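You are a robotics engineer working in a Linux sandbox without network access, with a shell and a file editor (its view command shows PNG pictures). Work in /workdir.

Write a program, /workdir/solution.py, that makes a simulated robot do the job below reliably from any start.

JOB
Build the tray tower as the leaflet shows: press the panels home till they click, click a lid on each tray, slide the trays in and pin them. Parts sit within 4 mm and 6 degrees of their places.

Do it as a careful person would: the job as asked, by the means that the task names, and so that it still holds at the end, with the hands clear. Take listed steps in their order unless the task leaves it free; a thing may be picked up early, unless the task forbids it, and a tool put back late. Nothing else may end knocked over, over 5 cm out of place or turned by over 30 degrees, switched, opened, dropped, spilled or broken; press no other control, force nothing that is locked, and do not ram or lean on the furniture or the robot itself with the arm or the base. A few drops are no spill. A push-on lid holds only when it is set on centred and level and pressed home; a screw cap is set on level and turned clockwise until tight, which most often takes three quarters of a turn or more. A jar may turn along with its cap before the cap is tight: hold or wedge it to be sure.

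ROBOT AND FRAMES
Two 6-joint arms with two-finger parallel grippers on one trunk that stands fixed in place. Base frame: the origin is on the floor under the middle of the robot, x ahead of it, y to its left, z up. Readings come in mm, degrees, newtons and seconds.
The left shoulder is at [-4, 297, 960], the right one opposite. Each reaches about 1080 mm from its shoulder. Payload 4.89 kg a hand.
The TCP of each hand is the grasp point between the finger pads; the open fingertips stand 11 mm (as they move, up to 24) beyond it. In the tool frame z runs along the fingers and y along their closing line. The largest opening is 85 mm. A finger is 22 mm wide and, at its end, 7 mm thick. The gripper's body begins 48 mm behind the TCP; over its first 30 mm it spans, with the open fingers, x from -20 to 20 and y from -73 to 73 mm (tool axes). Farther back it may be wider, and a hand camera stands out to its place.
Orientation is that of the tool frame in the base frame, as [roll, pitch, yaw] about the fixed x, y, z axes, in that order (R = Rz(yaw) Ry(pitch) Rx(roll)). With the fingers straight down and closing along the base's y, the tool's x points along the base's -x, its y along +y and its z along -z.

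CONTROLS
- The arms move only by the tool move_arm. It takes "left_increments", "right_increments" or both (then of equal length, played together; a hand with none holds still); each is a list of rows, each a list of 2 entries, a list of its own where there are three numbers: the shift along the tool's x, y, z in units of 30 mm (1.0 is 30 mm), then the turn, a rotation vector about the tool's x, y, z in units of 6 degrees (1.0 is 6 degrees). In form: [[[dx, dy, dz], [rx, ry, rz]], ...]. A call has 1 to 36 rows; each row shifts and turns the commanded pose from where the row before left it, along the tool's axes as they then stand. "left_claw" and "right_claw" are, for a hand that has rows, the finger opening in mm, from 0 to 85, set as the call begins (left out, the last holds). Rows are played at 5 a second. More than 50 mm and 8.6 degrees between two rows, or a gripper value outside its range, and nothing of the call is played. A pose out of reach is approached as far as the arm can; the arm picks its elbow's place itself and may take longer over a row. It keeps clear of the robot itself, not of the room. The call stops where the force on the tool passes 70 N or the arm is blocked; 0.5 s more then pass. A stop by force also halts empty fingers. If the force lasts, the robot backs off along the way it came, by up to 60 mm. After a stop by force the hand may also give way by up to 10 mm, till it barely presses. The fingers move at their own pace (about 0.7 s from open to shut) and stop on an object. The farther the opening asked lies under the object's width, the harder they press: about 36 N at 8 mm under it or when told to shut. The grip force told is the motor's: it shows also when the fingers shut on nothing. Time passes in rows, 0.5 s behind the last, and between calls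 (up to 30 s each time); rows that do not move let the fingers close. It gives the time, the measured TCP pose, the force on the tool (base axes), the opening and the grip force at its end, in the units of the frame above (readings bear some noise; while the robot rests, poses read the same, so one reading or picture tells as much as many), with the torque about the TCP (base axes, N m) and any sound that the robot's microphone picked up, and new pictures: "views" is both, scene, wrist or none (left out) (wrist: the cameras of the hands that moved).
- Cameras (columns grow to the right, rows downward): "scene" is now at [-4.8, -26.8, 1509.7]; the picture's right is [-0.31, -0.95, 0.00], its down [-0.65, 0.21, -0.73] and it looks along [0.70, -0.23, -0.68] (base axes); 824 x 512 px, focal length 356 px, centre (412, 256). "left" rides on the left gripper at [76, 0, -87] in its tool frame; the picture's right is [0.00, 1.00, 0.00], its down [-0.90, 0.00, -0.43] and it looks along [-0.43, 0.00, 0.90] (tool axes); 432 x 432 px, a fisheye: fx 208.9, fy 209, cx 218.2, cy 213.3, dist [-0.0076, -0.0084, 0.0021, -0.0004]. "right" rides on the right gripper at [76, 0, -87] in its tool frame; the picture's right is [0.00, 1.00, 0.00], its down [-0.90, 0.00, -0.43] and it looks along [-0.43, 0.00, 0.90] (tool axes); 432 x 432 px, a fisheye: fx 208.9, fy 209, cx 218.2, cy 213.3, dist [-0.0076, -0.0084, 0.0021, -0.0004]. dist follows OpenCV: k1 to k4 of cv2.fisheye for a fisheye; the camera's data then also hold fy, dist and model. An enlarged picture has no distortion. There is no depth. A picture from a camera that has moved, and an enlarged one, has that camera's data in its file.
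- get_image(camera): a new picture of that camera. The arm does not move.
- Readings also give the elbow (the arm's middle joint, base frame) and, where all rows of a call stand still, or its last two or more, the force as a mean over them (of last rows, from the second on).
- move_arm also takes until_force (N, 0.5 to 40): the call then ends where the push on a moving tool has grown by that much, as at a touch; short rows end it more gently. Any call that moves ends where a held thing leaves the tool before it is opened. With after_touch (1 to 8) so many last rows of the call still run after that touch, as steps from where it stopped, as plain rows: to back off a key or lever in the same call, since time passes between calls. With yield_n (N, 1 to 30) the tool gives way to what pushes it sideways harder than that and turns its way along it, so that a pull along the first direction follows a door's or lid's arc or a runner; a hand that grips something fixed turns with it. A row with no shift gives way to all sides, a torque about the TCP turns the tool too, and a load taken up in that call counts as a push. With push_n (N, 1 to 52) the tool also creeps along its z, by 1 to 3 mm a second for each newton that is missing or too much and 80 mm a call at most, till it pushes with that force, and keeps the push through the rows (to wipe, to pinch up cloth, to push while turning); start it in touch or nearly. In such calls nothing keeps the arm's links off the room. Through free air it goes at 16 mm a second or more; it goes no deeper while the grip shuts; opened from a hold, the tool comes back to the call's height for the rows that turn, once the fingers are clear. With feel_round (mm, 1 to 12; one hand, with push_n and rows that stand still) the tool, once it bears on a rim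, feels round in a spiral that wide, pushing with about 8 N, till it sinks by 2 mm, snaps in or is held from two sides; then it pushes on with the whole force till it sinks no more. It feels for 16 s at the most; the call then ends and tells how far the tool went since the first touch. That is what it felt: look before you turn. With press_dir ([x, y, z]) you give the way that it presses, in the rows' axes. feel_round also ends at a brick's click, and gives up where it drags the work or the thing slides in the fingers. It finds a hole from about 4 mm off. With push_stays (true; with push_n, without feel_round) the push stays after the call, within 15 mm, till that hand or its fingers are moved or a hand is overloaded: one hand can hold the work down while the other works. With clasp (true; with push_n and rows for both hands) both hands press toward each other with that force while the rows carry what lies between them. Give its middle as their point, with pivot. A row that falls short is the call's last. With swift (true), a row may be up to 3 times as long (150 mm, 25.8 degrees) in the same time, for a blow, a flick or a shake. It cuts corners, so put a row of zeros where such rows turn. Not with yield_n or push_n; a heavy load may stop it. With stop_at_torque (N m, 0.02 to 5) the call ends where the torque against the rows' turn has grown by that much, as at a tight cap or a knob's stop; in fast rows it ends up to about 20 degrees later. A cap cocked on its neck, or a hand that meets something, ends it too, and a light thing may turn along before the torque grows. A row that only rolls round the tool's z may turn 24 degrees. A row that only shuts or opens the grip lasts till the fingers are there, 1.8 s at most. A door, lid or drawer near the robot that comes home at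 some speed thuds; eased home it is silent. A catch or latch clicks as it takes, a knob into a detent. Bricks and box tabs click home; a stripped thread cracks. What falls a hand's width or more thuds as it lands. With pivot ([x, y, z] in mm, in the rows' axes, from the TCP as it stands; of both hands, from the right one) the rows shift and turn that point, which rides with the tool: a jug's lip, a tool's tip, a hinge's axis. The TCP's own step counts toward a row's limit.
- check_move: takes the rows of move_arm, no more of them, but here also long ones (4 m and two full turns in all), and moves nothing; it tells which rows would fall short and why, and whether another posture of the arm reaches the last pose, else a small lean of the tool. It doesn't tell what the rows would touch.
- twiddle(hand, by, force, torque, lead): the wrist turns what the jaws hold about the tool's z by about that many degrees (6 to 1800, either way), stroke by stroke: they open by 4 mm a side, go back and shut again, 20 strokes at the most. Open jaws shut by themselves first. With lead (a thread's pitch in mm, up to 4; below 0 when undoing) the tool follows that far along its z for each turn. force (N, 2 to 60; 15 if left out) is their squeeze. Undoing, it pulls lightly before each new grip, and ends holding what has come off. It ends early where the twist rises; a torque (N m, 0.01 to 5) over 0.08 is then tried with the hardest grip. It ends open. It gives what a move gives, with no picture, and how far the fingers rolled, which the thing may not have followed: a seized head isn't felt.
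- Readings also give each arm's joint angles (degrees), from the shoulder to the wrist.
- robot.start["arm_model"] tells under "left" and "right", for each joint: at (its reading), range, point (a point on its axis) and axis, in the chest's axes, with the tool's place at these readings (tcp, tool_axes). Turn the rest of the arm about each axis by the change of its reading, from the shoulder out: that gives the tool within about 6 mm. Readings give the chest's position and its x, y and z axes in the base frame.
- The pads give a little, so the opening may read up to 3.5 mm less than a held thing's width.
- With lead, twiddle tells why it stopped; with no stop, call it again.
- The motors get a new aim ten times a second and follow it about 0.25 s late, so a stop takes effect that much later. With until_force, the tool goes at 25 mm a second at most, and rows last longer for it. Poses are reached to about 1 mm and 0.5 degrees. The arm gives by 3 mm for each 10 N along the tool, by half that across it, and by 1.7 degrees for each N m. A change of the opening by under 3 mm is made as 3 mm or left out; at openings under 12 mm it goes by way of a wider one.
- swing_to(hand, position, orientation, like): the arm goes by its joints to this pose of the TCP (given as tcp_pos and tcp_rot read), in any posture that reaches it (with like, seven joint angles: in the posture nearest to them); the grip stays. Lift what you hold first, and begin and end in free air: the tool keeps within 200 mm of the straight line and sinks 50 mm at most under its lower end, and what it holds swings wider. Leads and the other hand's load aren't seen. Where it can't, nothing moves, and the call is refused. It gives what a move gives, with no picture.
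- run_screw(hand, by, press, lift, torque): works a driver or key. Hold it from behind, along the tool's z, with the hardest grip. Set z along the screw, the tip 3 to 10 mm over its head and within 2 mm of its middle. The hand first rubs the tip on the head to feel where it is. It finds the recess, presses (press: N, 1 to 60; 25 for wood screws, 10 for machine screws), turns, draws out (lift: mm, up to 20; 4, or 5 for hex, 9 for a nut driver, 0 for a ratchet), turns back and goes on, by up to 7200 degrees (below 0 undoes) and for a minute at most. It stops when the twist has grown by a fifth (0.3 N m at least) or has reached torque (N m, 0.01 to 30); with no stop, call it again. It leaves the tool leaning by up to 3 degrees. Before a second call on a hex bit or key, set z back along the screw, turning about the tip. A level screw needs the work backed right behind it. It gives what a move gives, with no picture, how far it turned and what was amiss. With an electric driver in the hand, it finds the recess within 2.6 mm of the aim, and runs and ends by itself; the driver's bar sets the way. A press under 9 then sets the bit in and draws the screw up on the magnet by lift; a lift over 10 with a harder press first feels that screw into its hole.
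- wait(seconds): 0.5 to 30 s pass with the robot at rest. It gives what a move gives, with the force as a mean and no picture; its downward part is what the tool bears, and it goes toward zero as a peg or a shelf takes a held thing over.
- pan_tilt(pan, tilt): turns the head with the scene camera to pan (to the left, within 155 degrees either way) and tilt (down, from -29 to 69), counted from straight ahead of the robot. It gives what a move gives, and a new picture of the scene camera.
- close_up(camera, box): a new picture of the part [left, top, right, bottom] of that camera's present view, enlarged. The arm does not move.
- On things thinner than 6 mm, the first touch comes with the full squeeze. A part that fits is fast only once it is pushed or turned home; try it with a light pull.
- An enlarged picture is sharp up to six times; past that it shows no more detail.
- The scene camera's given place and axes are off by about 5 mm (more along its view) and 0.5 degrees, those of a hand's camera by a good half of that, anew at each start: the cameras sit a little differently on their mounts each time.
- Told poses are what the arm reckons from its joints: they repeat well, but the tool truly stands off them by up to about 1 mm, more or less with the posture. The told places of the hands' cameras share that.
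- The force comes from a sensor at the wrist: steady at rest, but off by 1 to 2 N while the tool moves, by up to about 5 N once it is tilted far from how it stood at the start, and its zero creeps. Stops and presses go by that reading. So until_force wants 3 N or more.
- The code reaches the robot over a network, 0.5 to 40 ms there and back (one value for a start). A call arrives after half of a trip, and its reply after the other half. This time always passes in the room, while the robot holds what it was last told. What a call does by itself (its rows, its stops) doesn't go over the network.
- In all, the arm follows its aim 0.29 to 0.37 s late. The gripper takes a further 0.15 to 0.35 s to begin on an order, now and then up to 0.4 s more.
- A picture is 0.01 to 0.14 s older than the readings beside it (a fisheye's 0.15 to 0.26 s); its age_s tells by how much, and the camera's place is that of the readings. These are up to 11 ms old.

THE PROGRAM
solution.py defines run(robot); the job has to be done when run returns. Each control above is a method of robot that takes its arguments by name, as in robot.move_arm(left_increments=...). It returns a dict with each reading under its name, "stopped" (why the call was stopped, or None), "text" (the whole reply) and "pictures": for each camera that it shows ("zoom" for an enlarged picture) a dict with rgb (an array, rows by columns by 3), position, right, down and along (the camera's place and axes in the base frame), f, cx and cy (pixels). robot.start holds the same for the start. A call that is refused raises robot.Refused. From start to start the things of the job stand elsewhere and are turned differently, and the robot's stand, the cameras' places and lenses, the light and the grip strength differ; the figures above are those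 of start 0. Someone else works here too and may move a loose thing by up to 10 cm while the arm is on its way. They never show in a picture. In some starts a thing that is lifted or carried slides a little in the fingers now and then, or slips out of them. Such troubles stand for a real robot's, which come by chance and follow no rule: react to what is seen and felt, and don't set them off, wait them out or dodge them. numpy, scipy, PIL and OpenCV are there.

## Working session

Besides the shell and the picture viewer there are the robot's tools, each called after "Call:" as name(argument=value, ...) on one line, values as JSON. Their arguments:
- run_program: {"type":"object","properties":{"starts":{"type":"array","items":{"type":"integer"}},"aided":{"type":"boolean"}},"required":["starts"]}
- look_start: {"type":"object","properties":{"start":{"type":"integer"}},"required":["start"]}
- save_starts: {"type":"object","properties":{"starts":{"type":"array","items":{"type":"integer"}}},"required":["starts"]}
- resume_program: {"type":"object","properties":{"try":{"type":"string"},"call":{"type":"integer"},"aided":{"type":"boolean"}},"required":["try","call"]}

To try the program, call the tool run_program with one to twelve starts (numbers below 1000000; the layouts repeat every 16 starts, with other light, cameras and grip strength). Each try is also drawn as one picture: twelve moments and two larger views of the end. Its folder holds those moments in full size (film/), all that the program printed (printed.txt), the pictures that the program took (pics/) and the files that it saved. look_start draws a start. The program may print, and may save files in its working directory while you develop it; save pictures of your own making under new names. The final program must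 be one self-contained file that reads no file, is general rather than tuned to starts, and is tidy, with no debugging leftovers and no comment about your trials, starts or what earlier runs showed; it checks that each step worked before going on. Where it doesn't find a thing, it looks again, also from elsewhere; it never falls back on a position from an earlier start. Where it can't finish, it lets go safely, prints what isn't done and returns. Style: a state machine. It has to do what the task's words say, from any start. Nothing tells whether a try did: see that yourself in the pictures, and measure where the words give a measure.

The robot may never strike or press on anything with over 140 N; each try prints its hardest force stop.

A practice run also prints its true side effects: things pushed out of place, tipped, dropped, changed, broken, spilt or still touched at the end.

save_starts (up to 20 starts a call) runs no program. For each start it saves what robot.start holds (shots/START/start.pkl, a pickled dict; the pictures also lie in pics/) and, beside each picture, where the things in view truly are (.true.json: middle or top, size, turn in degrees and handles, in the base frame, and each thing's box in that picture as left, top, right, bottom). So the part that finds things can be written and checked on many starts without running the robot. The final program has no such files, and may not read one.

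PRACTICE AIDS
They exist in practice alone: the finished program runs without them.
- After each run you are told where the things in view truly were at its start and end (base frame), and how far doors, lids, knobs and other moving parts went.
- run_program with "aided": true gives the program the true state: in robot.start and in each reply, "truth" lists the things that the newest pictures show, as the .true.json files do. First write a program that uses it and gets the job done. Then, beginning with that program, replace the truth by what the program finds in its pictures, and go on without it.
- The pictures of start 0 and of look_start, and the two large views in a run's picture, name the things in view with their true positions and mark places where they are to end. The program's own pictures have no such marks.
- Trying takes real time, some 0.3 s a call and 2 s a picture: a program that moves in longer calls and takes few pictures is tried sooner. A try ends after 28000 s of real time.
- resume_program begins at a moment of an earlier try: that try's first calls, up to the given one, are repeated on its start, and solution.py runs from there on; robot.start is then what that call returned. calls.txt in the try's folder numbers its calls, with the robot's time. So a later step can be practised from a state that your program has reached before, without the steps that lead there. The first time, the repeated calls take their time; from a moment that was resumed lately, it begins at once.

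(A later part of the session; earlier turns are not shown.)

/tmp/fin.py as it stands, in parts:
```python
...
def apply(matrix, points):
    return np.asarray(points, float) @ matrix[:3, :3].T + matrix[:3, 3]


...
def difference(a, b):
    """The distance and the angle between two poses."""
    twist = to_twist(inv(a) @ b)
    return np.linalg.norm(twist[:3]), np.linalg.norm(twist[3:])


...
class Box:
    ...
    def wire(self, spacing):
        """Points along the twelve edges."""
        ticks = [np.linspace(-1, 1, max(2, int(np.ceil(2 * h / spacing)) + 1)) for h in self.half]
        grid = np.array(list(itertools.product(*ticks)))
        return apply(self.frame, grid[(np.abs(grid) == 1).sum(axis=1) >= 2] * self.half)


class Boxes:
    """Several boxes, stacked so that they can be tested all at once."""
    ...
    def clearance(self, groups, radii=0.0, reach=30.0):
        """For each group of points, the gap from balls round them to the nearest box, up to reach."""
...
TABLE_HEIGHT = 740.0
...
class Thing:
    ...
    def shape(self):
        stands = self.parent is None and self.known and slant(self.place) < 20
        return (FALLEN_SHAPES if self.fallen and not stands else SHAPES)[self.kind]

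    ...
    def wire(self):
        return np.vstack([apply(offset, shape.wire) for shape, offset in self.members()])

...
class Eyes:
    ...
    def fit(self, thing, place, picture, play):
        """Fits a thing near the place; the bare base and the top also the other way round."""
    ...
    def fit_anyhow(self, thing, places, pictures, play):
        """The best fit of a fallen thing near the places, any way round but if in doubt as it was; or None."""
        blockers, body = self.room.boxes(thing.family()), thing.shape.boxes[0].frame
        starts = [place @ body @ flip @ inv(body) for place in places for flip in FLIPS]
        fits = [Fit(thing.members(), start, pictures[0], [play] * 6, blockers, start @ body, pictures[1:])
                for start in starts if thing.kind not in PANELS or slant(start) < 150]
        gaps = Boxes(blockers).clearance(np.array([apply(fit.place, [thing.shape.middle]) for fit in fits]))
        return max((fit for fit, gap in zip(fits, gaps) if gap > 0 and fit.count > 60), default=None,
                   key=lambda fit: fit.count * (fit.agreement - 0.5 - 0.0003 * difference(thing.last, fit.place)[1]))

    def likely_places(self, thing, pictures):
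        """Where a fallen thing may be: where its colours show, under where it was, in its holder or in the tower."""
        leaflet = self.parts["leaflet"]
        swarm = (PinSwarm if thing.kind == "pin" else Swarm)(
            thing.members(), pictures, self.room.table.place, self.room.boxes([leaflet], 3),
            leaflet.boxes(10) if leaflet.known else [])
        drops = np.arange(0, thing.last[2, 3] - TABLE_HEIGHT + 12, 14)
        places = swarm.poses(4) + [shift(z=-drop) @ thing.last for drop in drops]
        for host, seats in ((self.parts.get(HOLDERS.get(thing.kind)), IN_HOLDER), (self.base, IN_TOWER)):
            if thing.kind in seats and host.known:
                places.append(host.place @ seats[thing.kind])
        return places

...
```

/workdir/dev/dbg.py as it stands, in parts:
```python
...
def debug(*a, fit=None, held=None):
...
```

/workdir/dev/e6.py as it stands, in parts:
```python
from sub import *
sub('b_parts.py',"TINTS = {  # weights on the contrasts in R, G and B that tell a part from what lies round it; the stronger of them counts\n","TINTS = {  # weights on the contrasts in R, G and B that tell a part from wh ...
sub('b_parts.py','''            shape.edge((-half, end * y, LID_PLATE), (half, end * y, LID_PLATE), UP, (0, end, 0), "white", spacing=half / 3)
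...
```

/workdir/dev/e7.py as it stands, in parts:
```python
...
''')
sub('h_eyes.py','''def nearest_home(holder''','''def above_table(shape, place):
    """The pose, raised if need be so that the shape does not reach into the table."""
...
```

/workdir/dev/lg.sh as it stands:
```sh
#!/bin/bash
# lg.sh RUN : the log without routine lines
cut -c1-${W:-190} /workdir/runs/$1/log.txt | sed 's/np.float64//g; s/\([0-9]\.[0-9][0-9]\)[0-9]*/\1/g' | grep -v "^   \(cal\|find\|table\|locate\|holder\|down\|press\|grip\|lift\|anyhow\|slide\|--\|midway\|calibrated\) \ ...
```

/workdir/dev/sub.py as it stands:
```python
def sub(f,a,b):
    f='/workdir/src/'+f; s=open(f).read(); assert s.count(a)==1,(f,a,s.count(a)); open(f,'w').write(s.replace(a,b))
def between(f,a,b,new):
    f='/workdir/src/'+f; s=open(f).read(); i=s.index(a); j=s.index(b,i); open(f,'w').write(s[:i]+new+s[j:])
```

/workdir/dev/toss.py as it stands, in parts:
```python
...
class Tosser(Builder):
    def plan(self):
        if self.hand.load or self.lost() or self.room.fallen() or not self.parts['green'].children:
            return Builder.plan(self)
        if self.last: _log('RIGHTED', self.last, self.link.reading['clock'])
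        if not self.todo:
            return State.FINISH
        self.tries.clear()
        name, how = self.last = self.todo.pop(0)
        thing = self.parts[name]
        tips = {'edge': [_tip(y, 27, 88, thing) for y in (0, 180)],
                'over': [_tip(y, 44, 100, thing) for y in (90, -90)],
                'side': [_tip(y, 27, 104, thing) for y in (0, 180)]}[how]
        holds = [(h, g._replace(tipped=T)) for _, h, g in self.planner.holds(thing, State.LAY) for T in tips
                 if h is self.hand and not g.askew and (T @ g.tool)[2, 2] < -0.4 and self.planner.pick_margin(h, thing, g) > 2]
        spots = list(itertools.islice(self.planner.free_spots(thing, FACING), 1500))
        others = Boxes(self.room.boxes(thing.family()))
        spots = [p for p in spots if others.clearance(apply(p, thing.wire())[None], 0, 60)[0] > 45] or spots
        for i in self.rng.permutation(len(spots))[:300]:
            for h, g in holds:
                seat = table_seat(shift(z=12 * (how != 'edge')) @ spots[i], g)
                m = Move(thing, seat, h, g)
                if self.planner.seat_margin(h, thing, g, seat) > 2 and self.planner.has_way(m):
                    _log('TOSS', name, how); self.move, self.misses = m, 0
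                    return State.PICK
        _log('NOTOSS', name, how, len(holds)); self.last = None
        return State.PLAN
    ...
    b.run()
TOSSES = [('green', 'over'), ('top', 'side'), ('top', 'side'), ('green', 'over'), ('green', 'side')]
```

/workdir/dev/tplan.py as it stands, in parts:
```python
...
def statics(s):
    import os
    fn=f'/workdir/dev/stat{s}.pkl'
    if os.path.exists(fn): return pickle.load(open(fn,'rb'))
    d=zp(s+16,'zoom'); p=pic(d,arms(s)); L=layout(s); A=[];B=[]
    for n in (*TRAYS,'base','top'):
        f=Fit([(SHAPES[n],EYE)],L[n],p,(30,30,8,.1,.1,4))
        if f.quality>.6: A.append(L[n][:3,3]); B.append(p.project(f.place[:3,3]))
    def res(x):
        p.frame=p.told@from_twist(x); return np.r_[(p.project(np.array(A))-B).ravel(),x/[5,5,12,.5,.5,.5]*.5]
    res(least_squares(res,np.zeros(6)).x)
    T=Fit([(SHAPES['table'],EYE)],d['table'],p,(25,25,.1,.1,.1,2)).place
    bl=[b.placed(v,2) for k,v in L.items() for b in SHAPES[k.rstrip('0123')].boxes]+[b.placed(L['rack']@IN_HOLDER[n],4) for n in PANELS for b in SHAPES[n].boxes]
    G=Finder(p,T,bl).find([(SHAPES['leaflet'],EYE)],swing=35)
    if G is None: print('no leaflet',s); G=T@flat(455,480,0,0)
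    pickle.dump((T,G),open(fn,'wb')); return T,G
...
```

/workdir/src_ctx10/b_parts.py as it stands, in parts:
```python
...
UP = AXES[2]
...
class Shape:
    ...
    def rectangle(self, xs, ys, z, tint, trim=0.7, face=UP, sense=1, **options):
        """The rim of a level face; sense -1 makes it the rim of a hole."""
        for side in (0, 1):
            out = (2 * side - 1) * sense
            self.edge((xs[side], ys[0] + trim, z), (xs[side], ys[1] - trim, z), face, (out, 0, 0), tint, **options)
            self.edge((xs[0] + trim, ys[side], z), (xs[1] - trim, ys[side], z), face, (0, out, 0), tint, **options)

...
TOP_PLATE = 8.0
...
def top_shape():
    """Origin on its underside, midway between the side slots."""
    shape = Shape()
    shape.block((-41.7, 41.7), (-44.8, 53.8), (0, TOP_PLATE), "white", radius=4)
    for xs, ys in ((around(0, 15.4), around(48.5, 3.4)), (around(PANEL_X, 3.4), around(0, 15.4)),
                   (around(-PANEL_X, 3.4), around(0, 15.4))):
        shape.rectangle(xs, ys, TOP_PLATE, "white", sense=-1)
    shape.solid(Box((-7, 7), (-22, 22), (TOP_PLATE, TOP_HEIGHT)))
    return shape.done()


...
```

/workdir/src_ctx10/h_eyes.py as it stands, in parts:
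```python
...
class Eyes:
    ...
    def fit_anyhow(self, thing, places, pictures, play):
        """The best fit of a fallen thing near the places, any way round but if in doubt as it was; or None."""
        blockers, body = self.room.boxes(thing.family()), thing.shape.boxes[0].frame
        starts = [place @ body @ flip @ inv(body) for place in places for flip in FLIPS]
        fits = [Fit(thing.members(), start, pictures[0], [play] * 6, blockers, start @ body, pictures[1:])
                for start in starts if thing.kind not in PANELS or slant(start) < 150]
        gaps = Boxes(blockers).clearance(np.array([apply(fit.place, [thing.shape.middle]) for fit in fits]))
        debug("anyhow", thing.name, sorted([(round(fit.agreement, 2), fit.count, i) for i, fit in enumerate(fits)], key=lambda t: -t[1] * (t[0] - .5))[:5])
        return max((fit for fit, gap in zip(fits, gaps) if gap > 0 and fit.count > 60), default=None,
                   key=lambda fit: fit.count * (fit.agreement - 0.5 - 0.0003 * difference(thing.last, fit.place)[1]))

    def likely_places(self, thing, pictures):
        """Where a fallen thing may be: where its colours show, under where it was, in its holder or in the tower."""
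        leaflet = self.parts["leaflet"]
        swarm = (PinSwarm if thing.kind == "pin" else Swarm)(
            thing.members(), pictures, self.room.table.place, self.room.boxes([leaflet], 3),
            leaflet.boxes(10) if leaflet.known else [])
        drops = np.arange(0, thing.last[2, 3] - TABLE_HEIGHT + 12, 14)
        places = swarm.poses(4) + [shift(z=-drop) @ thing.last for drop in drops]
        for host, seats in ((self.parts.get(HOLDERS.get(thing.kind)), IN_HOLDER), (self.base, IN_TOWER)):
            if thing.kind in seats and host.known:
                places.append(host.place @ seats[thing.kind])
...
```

Call:
run_program(starts=[16,20,26], aided=true)

```text
start 16: the program ran to its end; ended at 421 s after 216 calls; force stops 0; side effects: none; picture: runs/029_start16/film.png
truly, at the start (base frame, mm): tower base middle [738.0, -205.0, 749.0], turned 90.0 degrees; green drill tray middle [726.0, -480.0, 747.0], turned -80.0 degrees; yellow drill tray middle [698.0, -318.0, 747.0], turned -88.0 degrees; red drill tray middle [711.0, -582.0, 747.0], turned 95.0 degrees; blue drill tray middle [724.0, -393.0, 747.0], turned -88.0 degrees; locking pin middle [689.0, 86.0, 815.0], turned -82.0 degrees; teal tower side middle [848.0, 133.0, 822.0], turned -85.0 degrees; tower back middle [855.0, 51.0, 822.0], turned -85.0 degrees; purple tower side middle [862.0, -31.0, 822.0], turned -85.0 degrees; tower top middle [702.0, -75.0, 754.0], turned 76.0 degrees; tray lid middle [1006.0, -549.0, 747.0], turned -2.0 degrees; tray lid middle [894.0, -189.0, 747.0], turned -97.0 degrees; tray lid middle [918.0, -521.0, 747.0], turned 163.0 degrees; tray lid middle [900.0, -315.0, 747.0], turned -114.0 degrees; pin block middle [689.0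, 86.0, 762.0], turned -82.0 degrees; panel rack middle [855.0, 51.0, 749.0], turned -85.0 degrees
truly, at the end (base frame, mm): tower base middle [738.0, -205.0, 749.0], turned 90.0 degrees; green drill tray middle [615.0, -11.0, 747.0], turned -30.0 degrees; yellow drill tray middle [698.0, -318.0, 747.0], turned -88.0 degrees; red drill tray middle [711.0, -582.0, 747.0], turned 95.0 degrees; blue drill tray middle [724.0, -393.0, 747.0], turned -88.0 degrees; locking pin middle [689.0, 86.0, 815.0], turned -82.0 degrees; teal tower side middle [848.0, 133.0, 822.0], turned -85.0 degrees; tower back middle [855.0, 51.0, 822.0], turned -85.0 degrees; purple tower side middle [862.0, -31.0, 822.0], turned -85.0 degrees; tower top middle [702.0, -75.0, 754.0], turned 76.0 degrees; tray lid middle [1006.0, -549.0, 747.0], turned -2.0 degrees; tray lid middle [894.0, -189.0, 747.0], turned -97.0 degrees; tray lid middle [918.0, -521.0, 747.0], turned 163.0 degrees; tray lid middle [623.0, 2.0, 759.0], turned 150.0 degrees
Not done: green

start 20: the program ran to its end; ended at 688 s after 364 calls; force stops 0; side effects: none; picture: runs/029_start20/film.png
truly, at the start (base frame, mm): tower base middle [748.0, -193.0, 749.0], turned -82.0 degrees; green drill tray middle [667.0, -485.0, 747.0], turned -90.0 degrees; yellow drill tray middle [580.0, -274.0, 747.0], turned 76.0 degrees; red drill tray middle [595.0, -568.0, 747.0], turned 94.0 degrees; blue drill tray middle [616.0, -405.0, 747.0], turned -98.0 degrees; locking pin middle [656.0, 82.0, 815.0], turned -71.0 degrees; teal tower side middle [805.0, 99.0, 822.0], turned -79.0 degrees; tower back middle [820.0, 18.0, 822.0], turned -79.0 degrees; purple tower side middle [835.0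, -63.0, 822.0], turned -79.0 degrees; tower top middle [654.0, -47.0, 754.0], turned 111.0 degrees; tray lid middle [864.0, -476.0, 747.0], turned -92.0 degrees; tray lid middle [742.0, -313.0, 747.0], turned -87.0 degrees; tray lid middle [818.0, -567.0, 747.0], turned -124.0 degrees; tray lid middle [889.0, -401.0, 747.0], turned -86.0 degrees; pin block middle [656.0, 82.0, 762.0], turned -71.0 degrees; panel rack middle [820.0, 18.0, 749.0], turned -79.0 degrees
truly, at the end (base frame, mm): tower base middle [748.0, -193.0, 749.0], turned -82.0 degrees; green drill tray middle [647.0, -334.0, 760.0], turned -121.0 degrees; yellow drill tray middle [575.0, -271.0, 747.0], turned 74.0 degrees; red drill tray middle [595.0, -568.0, 747.0], turned 94.0 degrees; blue drill tray middle [616.0, -405.0, 747.0], turned -98.0 degrees; locking pin middle [656.0, 82.0, 815.0], turned -71.0 degrees; teal tower side middle [805.0, 99.0, 822.0], turned -79.0 degrees; tower back middle [820.0, 18.0, 822.0], turned -79.0 degrees; purple tower side middle [835.0, -63.0, 822.0], turned -79.0 degrees; tower top middle [536.0, -49.0, 754.0], turned 0.0 degrees; tray lid middle [864.0, -476.0, 747.0], turned -92.0 degrees; tray lid middle [634.0, -325.0, 749.0], turned -121.0 degrees; tray lid middle [818.0, -567.0, 747.0], turned -124.0 degrees; tray lid middle [889.0, -401.0, 747.0], turned -86.0 degrees
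pick: the top is not held as it should be
pick: the top is not held as it should be
pick: the top is not held as it should be
pick: the top is not held as it should be
pick: the top is not held as it should be
pick: the top is not held as it should be
Not done: green

start 26: the program ran to its end; ended at 359 s after 188 calls; force stops 0; side effects: none; picture: runs/029_start26/film.png
truly, at the start (base frame, mm): tower base middle [814.0, -170.0, 749.0], turned 7.0 degrees; green drill tray middle [684.0, -442.0, 747.0], turned -92.0 degrees; yellow drill tray middle [567.0, -221.0, 747.0], turned 96.0 degrees; red drill tray middle [590.0, -539.0, 747.0], turned -119.0 degrees; blue drill tray middle [654.0, -331.0, 747.0], turned 4.0 degrees; locking pin middle [670.0, 142.0, 815.0], turned -66.0 degrees; teal tower side middle [832.0, 155.0, 822.0], turned -102.0 degrees; tower back middle [814.0, 75.0, 822.0], turned -102.0 degrees; purple tower side middle [796.0, -6.0, 822.0], turned -102.0 degrees; tower top middle [590.0, 9.0, 754.0], turned -100.0 degrees; tray lid middle [868.0, -392.0, 747.0], turned -14.0 degrees; tray lid middle [748.0, -334.0, 747.0], turned -79.0 degrees; tray lid middle [883.0, -503.0, 747.0], turned -102.0 degrees; tray lid middle [654.0, -122.0, 747.0], turned 153.0 degrees; pin block middle [670.0, 142.0, 762.0], turned -66.0 degrees; panel rack middle [814.0, 75.0, 749.0], turned -102.0 degrees
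truly, at the end (base frame, mm): tower base middle [814.0, -170.0, 749.0], turned 7.0 degrees; green drill tray middle [698.0, -463.0, 747.0], turned -90.0 degrees; yellow drill tray middle [567.0, -221.0, 747.0], turned 96.0 degrees; red drill tray middle [590.0, -539.0, 747.0], turned -119.0 degrees; blue drill tray middle [654.0, -331.0, 747.0], turned 4.0 degrees; locking pin middle [670.0, 142.0, 815.0], turned -66.0 degrees; teal tower side middle [832.0, 155.0, 822.0], turned -102.0 degrees; tower back middle [814.0, 75.0, 822.0], turned -102.0 degrees; purple tower side middle [796.0, -6.0, 822.0], turned -102.0 degrees; tower top middle [562.0, -25.0, 754.0], turned -120.0 degrees; tray lid middle [868.0, -392.0, 747.0], turned -14.0 degrees; tray lid middle [713.0, -463.0, 759.0], turned -90.0 degrees; tray lid middle [883.0, -503.0, 747.0], turned -102.0 degrees; tray lid middle [654.0, -122.0, 747.0], turned 153.0 degrees
Not done: green
```

```bash
cd /workdir && for s in 16 20 26; do echo "=== $s"; W=150 dev/lg.sh 029_start$s | grep -v "^       \[" | sed -n '/TOSS/,$p' | cut -c1-150| head -42; done; grep -n "grip" runs/029_start20/log.txt | tail -12
```

```text
=== 16
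TOSS green over
   load green firm [-1.22  0.19 -1.63 -0.1  -0.21 -0.03] 0.57 0.57 0.38 87 TRUE-prior [ 0.  -0.1 -1.2] -fit [ 1.4 -0.4  0.5] tilt 100 99.70 #16.0
   hunt green ((0.79), 636, array([ 579.32, -109.91,  755.9 ]), (1.68)) #18.4
   examine green 3 ((0.96), 489, array([ 579.27, -110.01,  757.85]), (179.41)) TRUE-prior [-0.3 -0.  -1.
   move green None right (90, 54, 71, 10, True, (0, 0, 10), array([[ 1.  , -0.  ,  0.  ,  0.  ],
   load green slid [ 0.32 -0.18 -0.59  0.11 -0.35 -0.1 ] 0.89 0.92 0.97 87 TRUE-prior [ 1.1 -0.3 -1.4] -fit [ 0.9 -0.1 -0.8] tilt 180 179.10 #25.0
   load green firm [ 0.05 -0.34  0.06 -0.16  0.53  0.14] 0.82 0.82 0.93 88 TRUE-prior [ 0.5 -0.3 -0.3] -fit [ 0.2  0.  -0.4] tilt 66 65.40 #26.0
RIGHTED ('green', 'over') 267.2
NOTOSS top side 3
NOTOSS top side 3
TOSS green over
   load green slid [-1.96  0.02 -0.84 -0.01 -1.9  -0.1 ] 0.50 0.65 0.43 93 TRUE-prior [ 0.3 -0.3  0.4] -fit [ 2.5 -0.3  0.6] tilt 100 98.20 #29.0
   hunt green ((0.74), 629, array([581.07, -95.74, 756.83]), (5.59)) #31.4
   examine green 3 ((0.96), 496, array([580.73, -95.45, 757.76]), (179.53)) TRUE-prior [-0.2  0.5 -1.2] 
   move green None right (90, 26, 43, 10, True, (0, 0, 10), array([[ 1.  , -0.  ,  0.  ,  0.  ],
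   load green firm [ 0.41 -0.21  0.51  0.17 -0.01 -0.11] 1.00 1.00 1.00 97 TRUE-prior [1.4 0.  0.3] -fit [ 1.   0.4 -0.2] tilt 180 179.60 #38.0
   load green firm [ 0.36  0.06 -0.31 -0.06  0.44  0.06] 1.00 1.00 1.00 97 TRUE-prior [ 0.7 -0.1 -0.5] -fit [-0.1 -0.2  0. ] tilt 70 70.40 #39.0
RIGHTED ('green', 'over') 415.7
NOTOSS green side 4
Not done: green
=== 20
TOSS green over
   load green slid [ 0.5  -0.06  0.1  -0.05  0.2   0.24] 0.85 0.88 0.88 154 TRUE-prior [0.1 0.7 0.6] -fit [-0.6  0.6  0.6] tilt 100 99.80 #15.0
   hunt green ((0.52), 375, array([ 770.86, -267.48,  740.27]), (133.68)) #17.1
   hunt green ((0.81), 480, array([ 769.27, -264.18,  762.82]), (169.65)) #20.1
   examine green 3 ((0.98), 461, array([ 768.23, -265.8 ,  764.68]), (168.03)) TRUE-prior [ 0.8  0.1 -0.
   move green None right (90, 54, 71, 10, True, (0, 0, 10), array([[ 1.  , -0.  ,  0.  ,  0.  ],
   load green firm [-0.68  0.44 -0.09 -0.14  0.26  0.08] 1.00 1.00 1.00 83 TRUE-prior [ 0.2 -0.3 -0.7] -fit [ 0.8 -0.9 -0.6] tilt 169 168.00 #26.0
   load green firm [ 0.7  -0.46 -0.44 -0.05  0.46  0.09] 1.00 1.00 1.00 83 TRUE-prior [ 1.3 -1.  -0.7] -fit [ 0.4 -0.5 -0.3] tilt 71 70.70 #27.0
RIGHTED ('green', 'over') 276.3
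TOSS top side
   load top firm [-1.37 -0.81 -0.99  0.11 -0.02  0.1 ] 0.73 0.73 0.64 171 TRUE-prior [-0.1 -1.7  0.3] -fit [ 1.2 -0.8  1.3] tilt 104 103.80 #30.0
RIGHTED ('top', 'side') 336.9
TOSS top side
RIGHTED ('top', 'side') 344.5
TOSS green over
   load green firm [ 0.78  0.64 -0.22  0.09 -0.19 -0.21] 0.93 0.93 0.88 133 TRUE-prior [-0.   0.2  0.9] -fit [-0.7 -0.4  1.2] tilt 100 100.20 #34.0
   hunt green ((0.81), 458, array([ 645.36, -333.8 ,  758.58]), (171.36)) #36.0
   examine green 3 ((0.99), 467, array([ 646.02, -333.54,  759.01]), (171.85)) TRUE-prior [-0.2 -1.  -1. 
   hunt yellow ((0.93), 334, array([ 573.99, -270.89,  746.87]), (12.04)) #36.1
   examine yellow 3 ((0.99), 332, array([ 574.43, -271.06,  746.88]), (1.53)) TRUE-prior [ 0.2 -0.5  0
   hunt top ((0.42), 152, array([531.63, -60.49, 743.45]), (177.26)) #36.2
   hunt top ((0.94), 541, array([536.08, -49.25, 774.04]), (2.40)) #41.1
   examine top 3 ((0.96), 781, array([535.25, -48.98, 773.4 ]), (0.51)) TRUE-prior [ -0.6   0.1 -19.4] 
   move top None right (0, 14, 31, 0.0, False, (0, 0, 10), None) 30.00 30.00 
pick: the top is not held as it should be
   move top None right (0, 14, 31, 0.0, False, (0, 0, 10), None) 30.00 30.00 
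pick: the top is not held as it should be
   move top None right (10, 14, 31, 1.0, False, (0, 0, 10), None) 30.00 30.00 
pick: the top is not held as it should be
   move top None right (10, 14, 31, 1.0, False, (0, 0, 10), None) 30.00 30.00 
pick: the top is not held as it should be
   move top None right (-10, 14, 31, 1.5, False, (0, 0, 10), None) 30.00 30.00 
pick: the top is not held as it should be
   move top None right (-10, 14, 31, 1.5, False, (0, 0, 10), None) 30.00 30.00 
pick: the top is not held as it should be
   move top None right (20, 14, 31, 2.0, False, (0, 0, 10), None) 30.00 30.00 
pick: the top is not held as it should be
Not done: green
=== 26
NOTOSS green over 0
TOSS top side
   load top firm [-1.64  0.68 -1.14  0.13  0.33 -0.11] 0.75 0.75 0.65 170 TRUE-prior [-0.5  2.2 -0.4] -fit [1.  1.6 0.8] tilt 104 104.30 #15.0
RIGHTED ('top', 'side') 150.2
NOTOSS top side 3
NOTOSS green over 0
TOSS green side
   load green firm [-1.26  0.23  0.39 -0.4   0.32 -0.16] 1.00 1.00 1.00 121 TRUE-prior [ 0.5 -0.3  0.3] -fit [ 1.6 -0.7 -0.1] tilt 104 104.10 #18.0
   hunt green ((0.35), 219, array([ 813.69, -133.84,  758.51]), (0.29)) #20.0
   hunt green ((0.34), 347, array([545.13, -18.1 , 766.51]), (17.28)) #23.1
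   hunt green ((0.95), 475, array([ 728.28, -463.05,  764.92]), (92.36)) #27.0
   examine green 3 ((0.98), 446, array([ 728.51, -462.48,  766.35]), (92.25)) TRUE-prior [-0.6 -0.7 -0.2]
   move green None right (-40, 36, 53, 9.0, False, (0, 0, 10), None) 20.00 30.00 
   load green firm [ 0.12 -0.14 -0.11  0.27 -0.05 -0.19] 0.48 0.48 0.53 110 TRUE-prior [0.1 0.2 0.5] -fit [-0.   0.4  0.6] tilt 92 92.60 #32.0
   load green firm [-0.71  1.09  0.03 -0.16  0.84  0.37] 0.99 0.99 0.99 108 TRUE-prior [ 0.9 -0.1  0.8] -fit [ 1.2 -1.1  0.6] tilt 0 0.60 #33.0
RIGHTED ('green', 'side') 354.4
Not done: green
54:   grip 36.00 [ 0.5 -0.2  0.5] 
77:   grip 26.10 [-0.5  0.4 -0.3] 
173:   grip 54.00 [1.1 0.  1.6] 
206:   grip 45.90 [-0.4  0.1 -0.7] 
254:   grip 53.70 [0.9 0.  0.6] 
350:   grip 0.00 [ 0.1  0.1 -0.2] 
371:   grip 0.00 [0.4 0.  0.3] 
396:   grip 0.00 [0.3 0.4 0.3] 
417:   grip 0.00 [0.  0.  0.1] 
438:   grip 0.00 [-0.5  0.4 -0.8] 
455:   grip 0.00 [0.1 0.  0.3] 
473:   grip 0.00 [0.5 0.3 0.7] 
```

```bash
cd /workdir && python3 - <<'EOF'
import sys; sys.path.insert(0,'/workdir/dev')
from sub import *
between('h_eyes.py','        gaps = Boxes(blockers).clearance(np.array([apply(fit.place, [thing.shape.middle])','    def likely_places','''        debug("anyhow", thing.name, sorted([(round(fit.agreement, 2), fit.count, i) for i, fit in enumerate(fits)], key=lambda t: -t[1] * (t[0] - .5))[:5])

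        def gap(fit, points):
            return Boxes(blockers).clearance(apply(fit.place, points)[None])[0]

        def mark(fit):
            afloat = min(apply(fit.place, thing.wire())[:, 2].min() - TABLE_HEIGHT, gap(fit, thing.wire()))
            turned = difference(thing.last, fit.place)[1]
            return fit.count * (fit.agreement - 0.5 - 0.0003 * turned - 0.012 * np.clip(afloat - 1, 0, 12))

        return max((fit for fit in fits if fit.count > 60 and gap(fit, [thing.shape.middle]) > 0), key=mark,
                   default=None)

''')
s=open('dev/toss.py').read()
s=s.replace("TOSSES = [('green', 'over'), ('top', 'side'), ('top', 'side'), ('green', 'over'), ('green', 'side')]","TOSSES = [('top', 'side'), ('top', 'side'), ('top', 'side'), ('lid 2', 'side'), ('lid 2', 'side'), ('lid 2', 'side')]")
s=s.replace(" or not self.parts['green'].children:",":").replace("or spots\n","+ spots[:100]\n")
open('dev/toss.py','w').write(s)
EOF
./build.sh dev/dbg.py dev/toss.py; python3 dev/final.py /tmp/fin.py
```

```text
once: ['check', 'numpy', 'press', 'slide', 'thread']
unused in guesses {'score'}
undefined: set() 2599 lines
```

Call:
run_program(starts=[20,23], aided=true)

```text
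start 20: the program ran to its end; ended at 352 s after 174 calls; force stops 0; side effects: none; picture: runs/030_start20/film.png
truly, at the start (base frame, mm): tower base middle [748.0, -193.0, 749.0], turned -82.0 degrees; green drill tray middle [667.0, -485.0, 747.0], turned -90.0 degrees; yellow drill tray middle [580.0, -274.0, 747.0], turned 76.0 degrees; red drill tray middle [595.0, -568.0, 747.0], turned 94.0 degrees; blue drill tray middle [616.0, -405.0, 747.0], turned -98.0 degrees; locking pin middle [656.0, 82.0, 815.0], turned -71.0 degrees; teal tower side middle [805.0, 99.0, 822.0], turned -79.0 degrees; tower back middle [820.0, 18.0, 822.0], turned -79.0 degrees; purple tower side middle [835.0, -63.0, 822.0], turned -79.0 degrees; tower top middle [654.0, -47.0, 754.0], turned 111.0 degrees; tray lid middle [864.0, -476.0, 747.0], turned -92.0 degrees; tray lid middle [742.0, -313.0, 747.0], turned -87.0 degrees; tray lid middle [818.0, -567.0, 747.0], turned -124.0 degrees; tray lid middle [889.0, -401.0, 747.0], turned -86.0 degrees; pin block middle [656.0, 82.0, 762.0], turned -71.0 degrees; panel rack middle [820.0, 18.0, 749.0], turned -79.0 degrees
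truly, at the end (base frame, mm): tower base middle [748.0, -193.0, 749.0], turned -82.0 degrees; green drill tray middle [667.0, -485.0, 747.0], turned -90.0 degrees; yellow drill tray middle [580.0, -274.0, 747.0], turned 76.0 degrees; red drill tray middle [595.0, -568.0, 747.0], turned 94.0 degrees; blue drill tray middle [616.0, -405.0, 747.0], turned -98.0 degrees; locking pin middle [656.0, 82.0, 815.0], turned -71.0 degrees; teal tower side middle [805.0, 99.0, 822.0], turned -79.0 degrees; tower back middle [820.0, 18.0, 822.0], turned -79.0 degrees; purple tower side middle [835.0, -63.0, 822.0], turned -79.0 degrees; tower top middle [619.0, -184.0, 754.0], turned 150.0 degrees; tray lid middle [864.0, -476.0, 747.0], turned -92.0 degrees; tray lid middle [742.0, -313.0, 747.0], turned -87.0 degrees; tray lid middle [818.0, -567.0, 747.0], turned -124.0 degrees; tray lid middle [889.0, -401.0, 747.0], turned -86.0 degrees
pick: the top is not where it was
pick: the top is not held as it should be
pick: the top is not held as it should be
pick: the top is not held as it should be
pick: the top is not held as it should be
pick: the top is not held as it should be
Not done: green

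start 23: the program ran to its end; ended at 347 s after 170 calls; force stops 0; side effects: none; picture: runs/030_start23/film.png
truly, at the start (base frame, mm): tower base middle [749.0, -136.0, 749.0], turned -95.0 degrees; green drill tray middle [670.0, -446.0, 747.0], turned -91.0 degrees; yellow drill tray middle [685.0, -264.0, 747.0], turned -70.0 degrees; red drill tray middle [564.0, -534.0, 747.0], turned -92.0 degrees; blue drill tray middle [629.0, -362.0, 747.0], turned 90.0 degrees; locking pin middle [664.0, 158.0, 815.0], turned -103.0 degrees; teal tower side middle [778.0, 165.0, 822.0], turned -86.0 degrees; tower back middle [783.0, 83.0, 822.0], turned -86.0 degrees; purple tower side middle [788.0, 1.0, 822.0], turned -86.0 degrees; tower top middle [595.0, 15.0, 754.0], turned 44.0 degrees; tray lid middle [811.0, -443.0, 747.0], turned -94.0 degrees; tray lid middle [853.0, -265.0, 747.0], turned -179.0 degrees; tray lid middle [953.0, -532.0, 747.0], turned 90.0 degrees; tray lid middle [908.0, -395.0, 747.0], turned -2.0 degrees; pin block middle [664.0, 158.0, 762.0], turned -103.0 degrees; panel rack middle [783.0, 83.0, 749.0], turned -86.0 degrees
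truly, at the end (base frame, mm): tower base middle [749.0, -136.0, 749.0], turned -95.0 degrees; green drill tray middle [670.0, -446.0, 747.0], turned -91.0 degrees; yellow drill tray middle [685.0, -264.0, 747.0], turned -70.0 degrees; red drill tray middle [564.0, -534.0, 747.0], turned -92.0 degrees; blue drill tray middle [629.0, -362.0, 747.0], turned 90.0 degrees; locking pin middle [664.0, 158.0, 815.0], turned -103.0 degrees; teal tower side middle [778.0, 165.0, 822.0], turned -86.0 degrees; tower back middle [783.0, 83.0, 822.0], turned -86.0 degrees; purple tower side middle [788.0, 1.0, 822.0], turned -86.0 degrees; tower top middle [554.0, -23.0, 754.0], turned -180.0 degrees; tray lid middle [811.0, -443.0, 747.0], turned -94.0 degrees; tray lid middle [853.0, -265.0, 747.0], turned -179.0 degrees; tray lid middle [953.0, -532.0, 747.0], turned 90.0 degrees; tray lid middle [908.0, -395.0, 747.0], turned -2.0 degrees
pick: the top is not where it was
pick: the top is not held as it should be
pick: the top is not held as it should be
pick: the top is not held as it should be
pick: the top is not held as it should be
pick: the top is not held as it should be
Not done: green
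```

```bash
cd /workdir && for s in 20; do cut -c1-200 runs/030_start$s/log.txt | sed 's/np.float64//g; s/\([0-9]\.[0-9][0-9]\)[0-9]*/\1/g' | sed -n '/not where it was/,$p' | grep -v "locate [^t]\|holder" | head -40; done; grep -n "examine top" runs/030_start20/log.txt | head -2
```

```text
pick: the top is not where it was
   
   -- RECOVER 135.10 
   -- SEARCH 139.20 
   locate table [-0.61  0.08 -0.33 -0.02] 0.89 0.89 98 [0.66 2.22 0.08] #13.12
   anyhow top [((0.89), 810, 2), ((0.89), 810, 5), ((0.89), 810, 13), ((0.89), 810, 16), ((0.74), 810, 1)] 
   hunt top ((0.88), 810, array([ 617.82, -184.17,  773.37]), (0.38)) #14.1
   anyhow top [((0.97), 746, 0), ((0.79), 717, 3), ((0.97), 384, 1), ((0.97), 384, 2)] 
   examine top 3 ((0.97), 746, array([ 618.02, -183.89,  772.93]), (0.99)) TRUE-prior [  0.7   0.6 -18.9] -fit [  0.7   0.6 -18.9] tilt 180 1.00 #16.0
   locate top [-1.8   0.72  1.91  0.21] 0.76 0.86 128 [0.37 0.38 0.37] #17.11
   locate table [-0.13  1.28 -1.05  0.04] 0.67 0.67 154 [1.52 2.16 0.16] #17.13
   -- PLAN 179.10 
   move top None right (0, 14, 31, 0.0, False, (0, 0, 10), None) 30.00 30.00 
   -- PICK 179.10 
   locate top [-0.16 -0.34  0.98 -0.04] 0.83 0.92 100 [0.13 0.1  0.14] #19.0
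   grip 0.00 [-0.1 -0.2  0.2] 
pick: the top is not held as it should be
   
   -- RECOVER 196.90 
   -- SEARCH 203.00 
   locate top [-0.21 -0.12 -0.84 -0.1 ] 0.77 0.77 128 [0.83 0.38 0.45] #20.12
   locate table [ 0.8   0.16 -0.93  0.2 ] 0.92 0.95 115 [0.48 1.18 0.06] #20.14
   -- PLAN 206.80 
   move top None right (0, 14, 31, 0.0, False, (0, 0, 10), None) 30.00 16.88 
   -- PICK 206.80 
   locate top [0.2  0.47 0.54 0.2 ] 1.00 0.92 108 [0.12 0.09 0.1 ] #22.0
   grip 0.00 [-0.1  0.2  0.6] 
pick: the top is not held as it should be
   
   -- RECOVER 219.00 
   -- SEARCH 225.10 
   locate top [-0.04  0.24 -2.16 -0.31] 0.78 0.83 122 [1.41 0.66 0.5 ] #23.8
   locate table [-0.01  0.64 -1.07  0.19] 0.92 0.96 106 [0.72 1.55 0.08] #23.10
   -- PLAN 231.50 
   move top None right (10, 14, 31, 1.0, False, (0, 0, 10), None) 30.00 30.00 
   -- PICK 231.50 
   locate top [-0.2  -0.68 -0.05 -0.08] 1.00 0.87 107 [0.12 0.11 0.12] #25.0
   grip 0.00 [-0.3  0.1 -0.2] 
pick: the top is not held as it should be
   
135:   examine top 3 (np.float64(0.9745308310991957), 746, array([ 618.02, -183.89,  772.93]), np.float64(0.9933138662401497)) TRUE-prior [  0.7   0.6 -18.9] -fit [  0.7   0.6 -18.9] tilt 180 1.00 #16.0
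```

```bash
cd /workdir && python3 - <<'EOF'
import sys; sys.path.insert(0,'/workdir/dev')
from sub import *
sub('b_parts.py','''        shape.rectangle(xs, ys, TOP_PLATE, "white", sense=-1)
''','''        shape.rectangle(xs, ys, TOP_PLATE, "white", sense=-1)
        shape.rectangle(xs, ys, 0, "white", face=-UP, sense=-1)
''')
EOF
./build.sh dev/dbg.py dev/toss.py
```

```text
(no output)
```

Call:
run_program(starts=[20,23], aided=true)

```text
start 20: the program ran to its end; ended at 570 s after 274 calls; force stops 0; side effects: none; picture: runs/031_start20/film.png
truly, at the start (base frame, mm): tower base middle [748.0, -193.0, 749.0], turned -82.0 degrees; green drill tray middle [667.0, -485.0, 747.0], turned -90.0 degrees; yellow drill tray middle [580.0, -274.0, 747.0], turned 76.0 degrees; red drill tray middle [595.0, -568.0, 747.0], turned 94.0 degrees; blue drill tray middle [616.0, -405.0, 747.0], turned -98.0 degrees; locking pin middle [656.0, 82.0, 815.0], turned -71.0 degrees; teal tower side middle [805.0, 99.0, 822.0], turned -79.0 degrees; tower back middle [820.0, 18.0, 822.0], turned -79.0 degrees; purple tower side middle [835.0, -63.0, 822.0], turned -79.0 degrees; tower top middle [654.0, -47.0, 754.0], turned 111.0 degrees; tray lid middle [864.0, -476.0, 747.0], turned -92.0 degrees; tray lid middle [742.0, -313.0, 747.0], turned -87.0 degrees; tray lid middle [818.0, -567.0, 747.0], turned -124.0 degrees; tray lid middle [889.0, -401.0, 747.0], turned -86.0 degrees; pin block middle [656.0, 82.0, 762.0], turned -71.0 degrees; panel rack middle [820.0, 18.0, 749.0], turned -79.0 degrees
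truly, at the end (base frame, mm): tower base middle [749.0, -194.0, 749.0], turned -83.0 degrees; green drill tray middle [667.0, -485.0, 747.0], turned -90.0 degrees; yellow drill tray middle [580.0, -274.0, 747.0], turned 76.0 degrees; red drill tray middle [595.0, -568.0, 747.0], turned 94.0 degrees; blue drill tray middle [616.0, -405.0, 747.0], turned -98.0 degrees; locking pin middle [656.0, 82.0, 815.0], turned -71.0 degrees; teal tower side middle [805.0, 99.0, 822.0], turned -79.0 degrees; tower back middle [820.0, 18.0, 822.0], turned -79.0 degrees; purple tower side middle [835.0, -63.0, 822.0], turned -79.0 degrees; tower top middle [624.0, -169.0, 764.0], turned -93.0 degrees; tray lid middle [864.0, -476.0, 747.0], turned -92.0 degrees; tray lid middle [742.0, -313.0, 747.0], turned -87.0 degrees; tray lid middle [818.0, -567.0, 747.0], turned -124.0 degrees; tray lid middle [701.0, -83.0, 747.0], turned 107.0 degrees
pick: the top is not where it was
pick: the lid 2 is not held as it should be
pick: the lid 2 is not where it was
pick: the lid 2 is not held as it should be
pick: the lid 2 is not held as it should be
pick: the lid 2 is not where it was
Not done: green

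start 23: the program ran to its end; ended at 270 s after 120 calls; force stops 0; side effects: none; picture: runs/031_start23/film.png
truly, at the start (base frame, mm): tower base middle [749.0, -136.0, 749.0], turned -95.0 degrees; green drill tray middle [670.0, -446.0, 747.0], turned -91.0 degrees; yellow drill tray middle [685.0, -264.0, 747.0], turned -70.0 degrees; red drill tray middle [564.0, -534.0, 747.0], turned -92.0 degrees; blue drill tray middle [629.0, -362.0, 747.0], turned 90.0 degrees; locking pin middle [664.0, 158.0, 815.0], turned -103.0 degrees; teal tower side middle [778.0, 165.0, 822.0], turned -86.0 degrees; tower back middle [783.0, 83.0, 822.0], turned -86.0 degrees; purple tower side middle [788.0, 1.0, 822.0], turned -86.0 degrees; tower top middle [595.0, 15.0, 754.0], turned 44.0 degrees; tray lid middle [811.0, -443.0, 747.0], turned -94.0 degrees; tray lid middle [853.0, -265.0, 747.0], turned -179.0 degrees; tray lid middle [953.0, -532.0, 747.0], turned 90.0 degrees; tray lid middle [908.0, -395.0, 747.0], turned -2.0 degrees; pin block middle [664.0, 158.0, 762.0], turned -103.0 degrees; panel rack middle [783.0, 83.0, 749.0], turned -86.0 degrees
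truly, at the end (base frame, mm): tower base middle [749.0, -136.0, 749.0], turned -95.0 degrees; green drill tray middle [670.0, -446.0, 747.0], turned -91.0 degrees; yellow drill tray middle [685.0, -264.0, 747.0], turned -70.0 degrees; red drill tray middle [564.0, -534.0, 747.0], turned -92.0 degrees; blue drill tray middle [629.0, -362.0, 747.0], turned 90.0 degrees; locking pin middle [664.0, 158.0, 815.0], turned -103.0 degrees; teal tower side middle [778.0, 165.0, 822.0], turned -86.0 degrees; tower back middle [783.0, 83.0, 822.0], turned -86.0 degrees; purple tower side middle [788.0, 1.0, 822.0], turned -86.0 degrees; tower top middle [650.0, 3.0, 754.0], turned -46.0 degrees; tray lid middle [811.0, -443.0, 747.0], turned -94.0 degrees; tray lid middle [853.0, -265.0, 747.0], turned -179.0 degrees; tray lid middle [953.0, -532.0, 747.0], turned 90.0 degrees; tray lid middle [908.0, -395.0, 747.0], turned -2.0 degrees
Not done: green
```

```bash
cd /workdir && for s in 20 23; do echo "=== $s"; W=150 dev/lg.sh 031_start$s | grep -v "^       \[" | sed -n '/TOSS/,$p' | cut -c1-150| head -42; done
```

```text
=== 20
TOSS top side
   load top firm [-1.84 -0.99  1.31 -0.05  1.17  0.05] 0.74 0.74 0.63 173 TRUE-prior [-0.4 -1.6  0.2] -fit [ 1.  -0.7 -0.9] tilt 104 105.00 #9.0
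RIGHTED ('top', 'side') 130.7
TOSS top side
pick: the top is not where it was
   hunt top ((0.92), 618, array([ 580.6 , -170.92,  753.14]), (179.89)) #13.3
   examine top 3 ((0.99), 618, array([ 580.33, -170.78,  752.92]), (179.66)) TRUE-prior [-0.2  0.7 -1.1]
   move top None right (90, 8.0, 25.0, 16.0, True, (0, 0, 10), array([[ 1.  , -0.  ,  0.  ,  0.  ],
   load top slid [-2.35  0.03 -0.33 -0.01 11.93  0.01] 0.15 0.24 0.23 141 TRUE-prior [ -0.6 -19.2   4.6] -fit [-10.6 -19.2   6.1] tilt 149 173.50 #19.
   load top firm [-0.99 -0.67 -0.02 -0.39  0.18 -0.01] 0.07 0.07 0.04 137 TRUE-prior [ -0.4 -19.5   3.4] -fit [  0.4 -19.2   3.5] tilt 51 82.40 #20.0
RIGHTED ('top', 'side') 237.6
NOTOSS top side 0
TOSS lid 2 side
   load lid 2 slid [ 2.7  -0.01  2.5   0.02 -5.83 -0.04] 0.05 0.38 0.30 61 TRUE-prior [-0.8 -0.2 -0.3] -fit [-0.9 -0.1 -3.7] tilt 104 98.20 #23.0
RIGHTED ('lid 2', 'side') 298.6
TOSS lid 2 side
pick: the lid 2 is not held as it should be
RIGHTED ('lid 2', 'side') 332.8
TOSS lid 2 side
pick: the lid 2 is not where it was
   hunt lid 2 ((0.95), 337, array([694.33, -86.33, 752.3 ]), (0.53)) #29.4
   examine lid 2 3 ((0.96), 336, array([694.59, -86.14, 752.37]), (0.25)) TRUE-prior [-0.  -0.4 -5.4]
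   move lid 2 None right (-10, 12, 29, 1.5, False, (0, 0, 10), None) 27.27 27.03 
pick: the lid 2 is not held as it should be
   move lid 2 None right (0, 36, 53, 2.0, False, (0, 0, 10), None) 30.00 30.00 
pick: the lid 2 is not held as it should be
   move lid 2 None right (0, 36, 53, 2.0, False, (0, 0, 10), None) 30.00 30.00 
pick: the lid 2 is not where it was
   hunt lid 2 ((0.96), 336, array([709.02, -80.52, 751.8 ]), (0.68)) #43.4
   examine lid 2 3 ((0.96), 336, array([709.01, -79.98, 752.81]), (0.42)) TRUE-prior [-0.3 -1.  -5.8] 
   move lid 2 None right (10, 36, 53, 3.0, False, (0, 0, 10), None) 28.00 30.00 
pick: the lid 2 is not held as it should be
   move lid 2 None right (0, 12, 29, 0.0, False, (0, 0, 10), None) 30.00 28.89 
pick: the lid 2 is not held as it should be
   move lid 2 None right (10, 36, 53, 3.0, False, (0, 0, 10), None) 20.00 30.00 
pick: the lid 2 is not held as it should be
   move lid 2 None right (-10, 36, 53, 3.5, False, (0, 0, 10), None) 24.00 30.00 
pick: the lid 2 is not where it was
Not done: green
=== 23
TOSS top side
   load top slid [-0.67 -1.15 -0.58  0.06 -0.3  -0.04] 0.69 0.66 0.57 173 TRUE-prior [-0.3 -1.7  0.6] -fit [ 0.4 -0.5  1.2] tilt 104 103.90 #10.0
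   hunt top ((0.95), 618, array([558.17, -32.98, 753.81]), (179.27)) #12.1
   examine top 3 ((0.95), 618, array([558.42, -32.89, 752.67]), (178.55)) TRUE-prior [-0.4  0.1 -1.3] -f
   move top None left (90, 8.0, 25.0, 18.66, True, (0, 0, 10), array([[ 1.  , -0.  ,  0.  ,  0.  ],
   load top firm [-1.55 -0.31 -0.4   0.03 -0.39 -0.06] 0.24 0.24 0.22 171 TRUE-prior [ 4.1 14.6  8.5] -fit [ 6.1 14.9  8.8] tilt 149 178.40 #24.0
   load top slid [  1.9   -0.04   0.89   0.02 -10.87  -0.1 ] 0.14 0.22 0.20 163 TRUE-prior [ 4.1 15.3  8.8] -fit [12.7 15.4  4.5] tilt 60 78.00 #25.0
RIGHTED ('top', 'side') 254.4
NOTOSS top side 0
NOTOSS top side 0
NOTOSS lid 2 side 0
NOTOSS lid 2 side 0
NOTOSS lid 2 side 0
Not done: green
```

```bash
cd /workdir && ls && ls src dev && wc -l src/*.py && diff -rq src src_ctx10
```

```text
build.sh
dev
m0.png
m1.png
pics
runs
shots
solution.py
src
src_ctx10
src_ctx7
src_ctx9
start0
t.py
tab.py
dev:
S.py
b2.pkl
b2.py
b3.py
b4.py
bench.py
c1.py
d1.py
d2.py
dbg.py
drop.py
drop1.py
drop2.py
drop3.py
drop4.py
e1.py
e2.py
e3.py
e4.py
e5.py
e6.py
e7.py
e8.py
fall.py
final.py
flip.py
hold.py
lg.sh
meas.py
mid.py
mont.py
nodbg.py
rect.py
show.py
sol_015.py
sol_016.py
sol_017.py
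sol_024.py
stat0.pkl
stat1.pkl
stat10.pkl
stat11.pkl
stat12.pkl
stat13.pkl
stat14.pkl
stat15.pkl
stat2.pkl
stat3.pkl
stat4.pkl
stat5.pkl
stat6.pkl
stat7.pkl
stat8.pkl
stat9.pkl
sub.py
sw.pkl
sw.py
sw2.py
t1.py
t2.py
t3.py
t47.py
t5.py
tables.pkl
tfall.py
tfind.py
tload.py
topv.py
toss.py
tplan.py
ttip.py
ttip2.py
util.py
v.py
why17.py
world.py
x2.py
x3.py
x4.py
xlib.py
z.py

src:
a_geometry.py
b_parts.py
c_vision.py
d_arm.py
e_survey.py
f_motion.py
g_plan.py
h_eyes.py
i_builder.py
   156 src/a_geometry.py
   246 src/b_parts.py
   202 src/c_vision.py
    88 src/d_arm.py
   290 src/e_survey.py
   419 src/f_motion.py
   415 src/g_plan.py
   352 src/h_eyes.py
   454 src/i_builder.py
  2622 total
Files src/b_parts.py and src_ctx10/b_parts.py differ
Files src/g_plan.py and src_ctx10/g_plan.py differ
Files src/h_eyes.py and src_ctx10/h_eyes.py differ
Files src/i_builder.py and src_ctx10/i_builder.py differ
```

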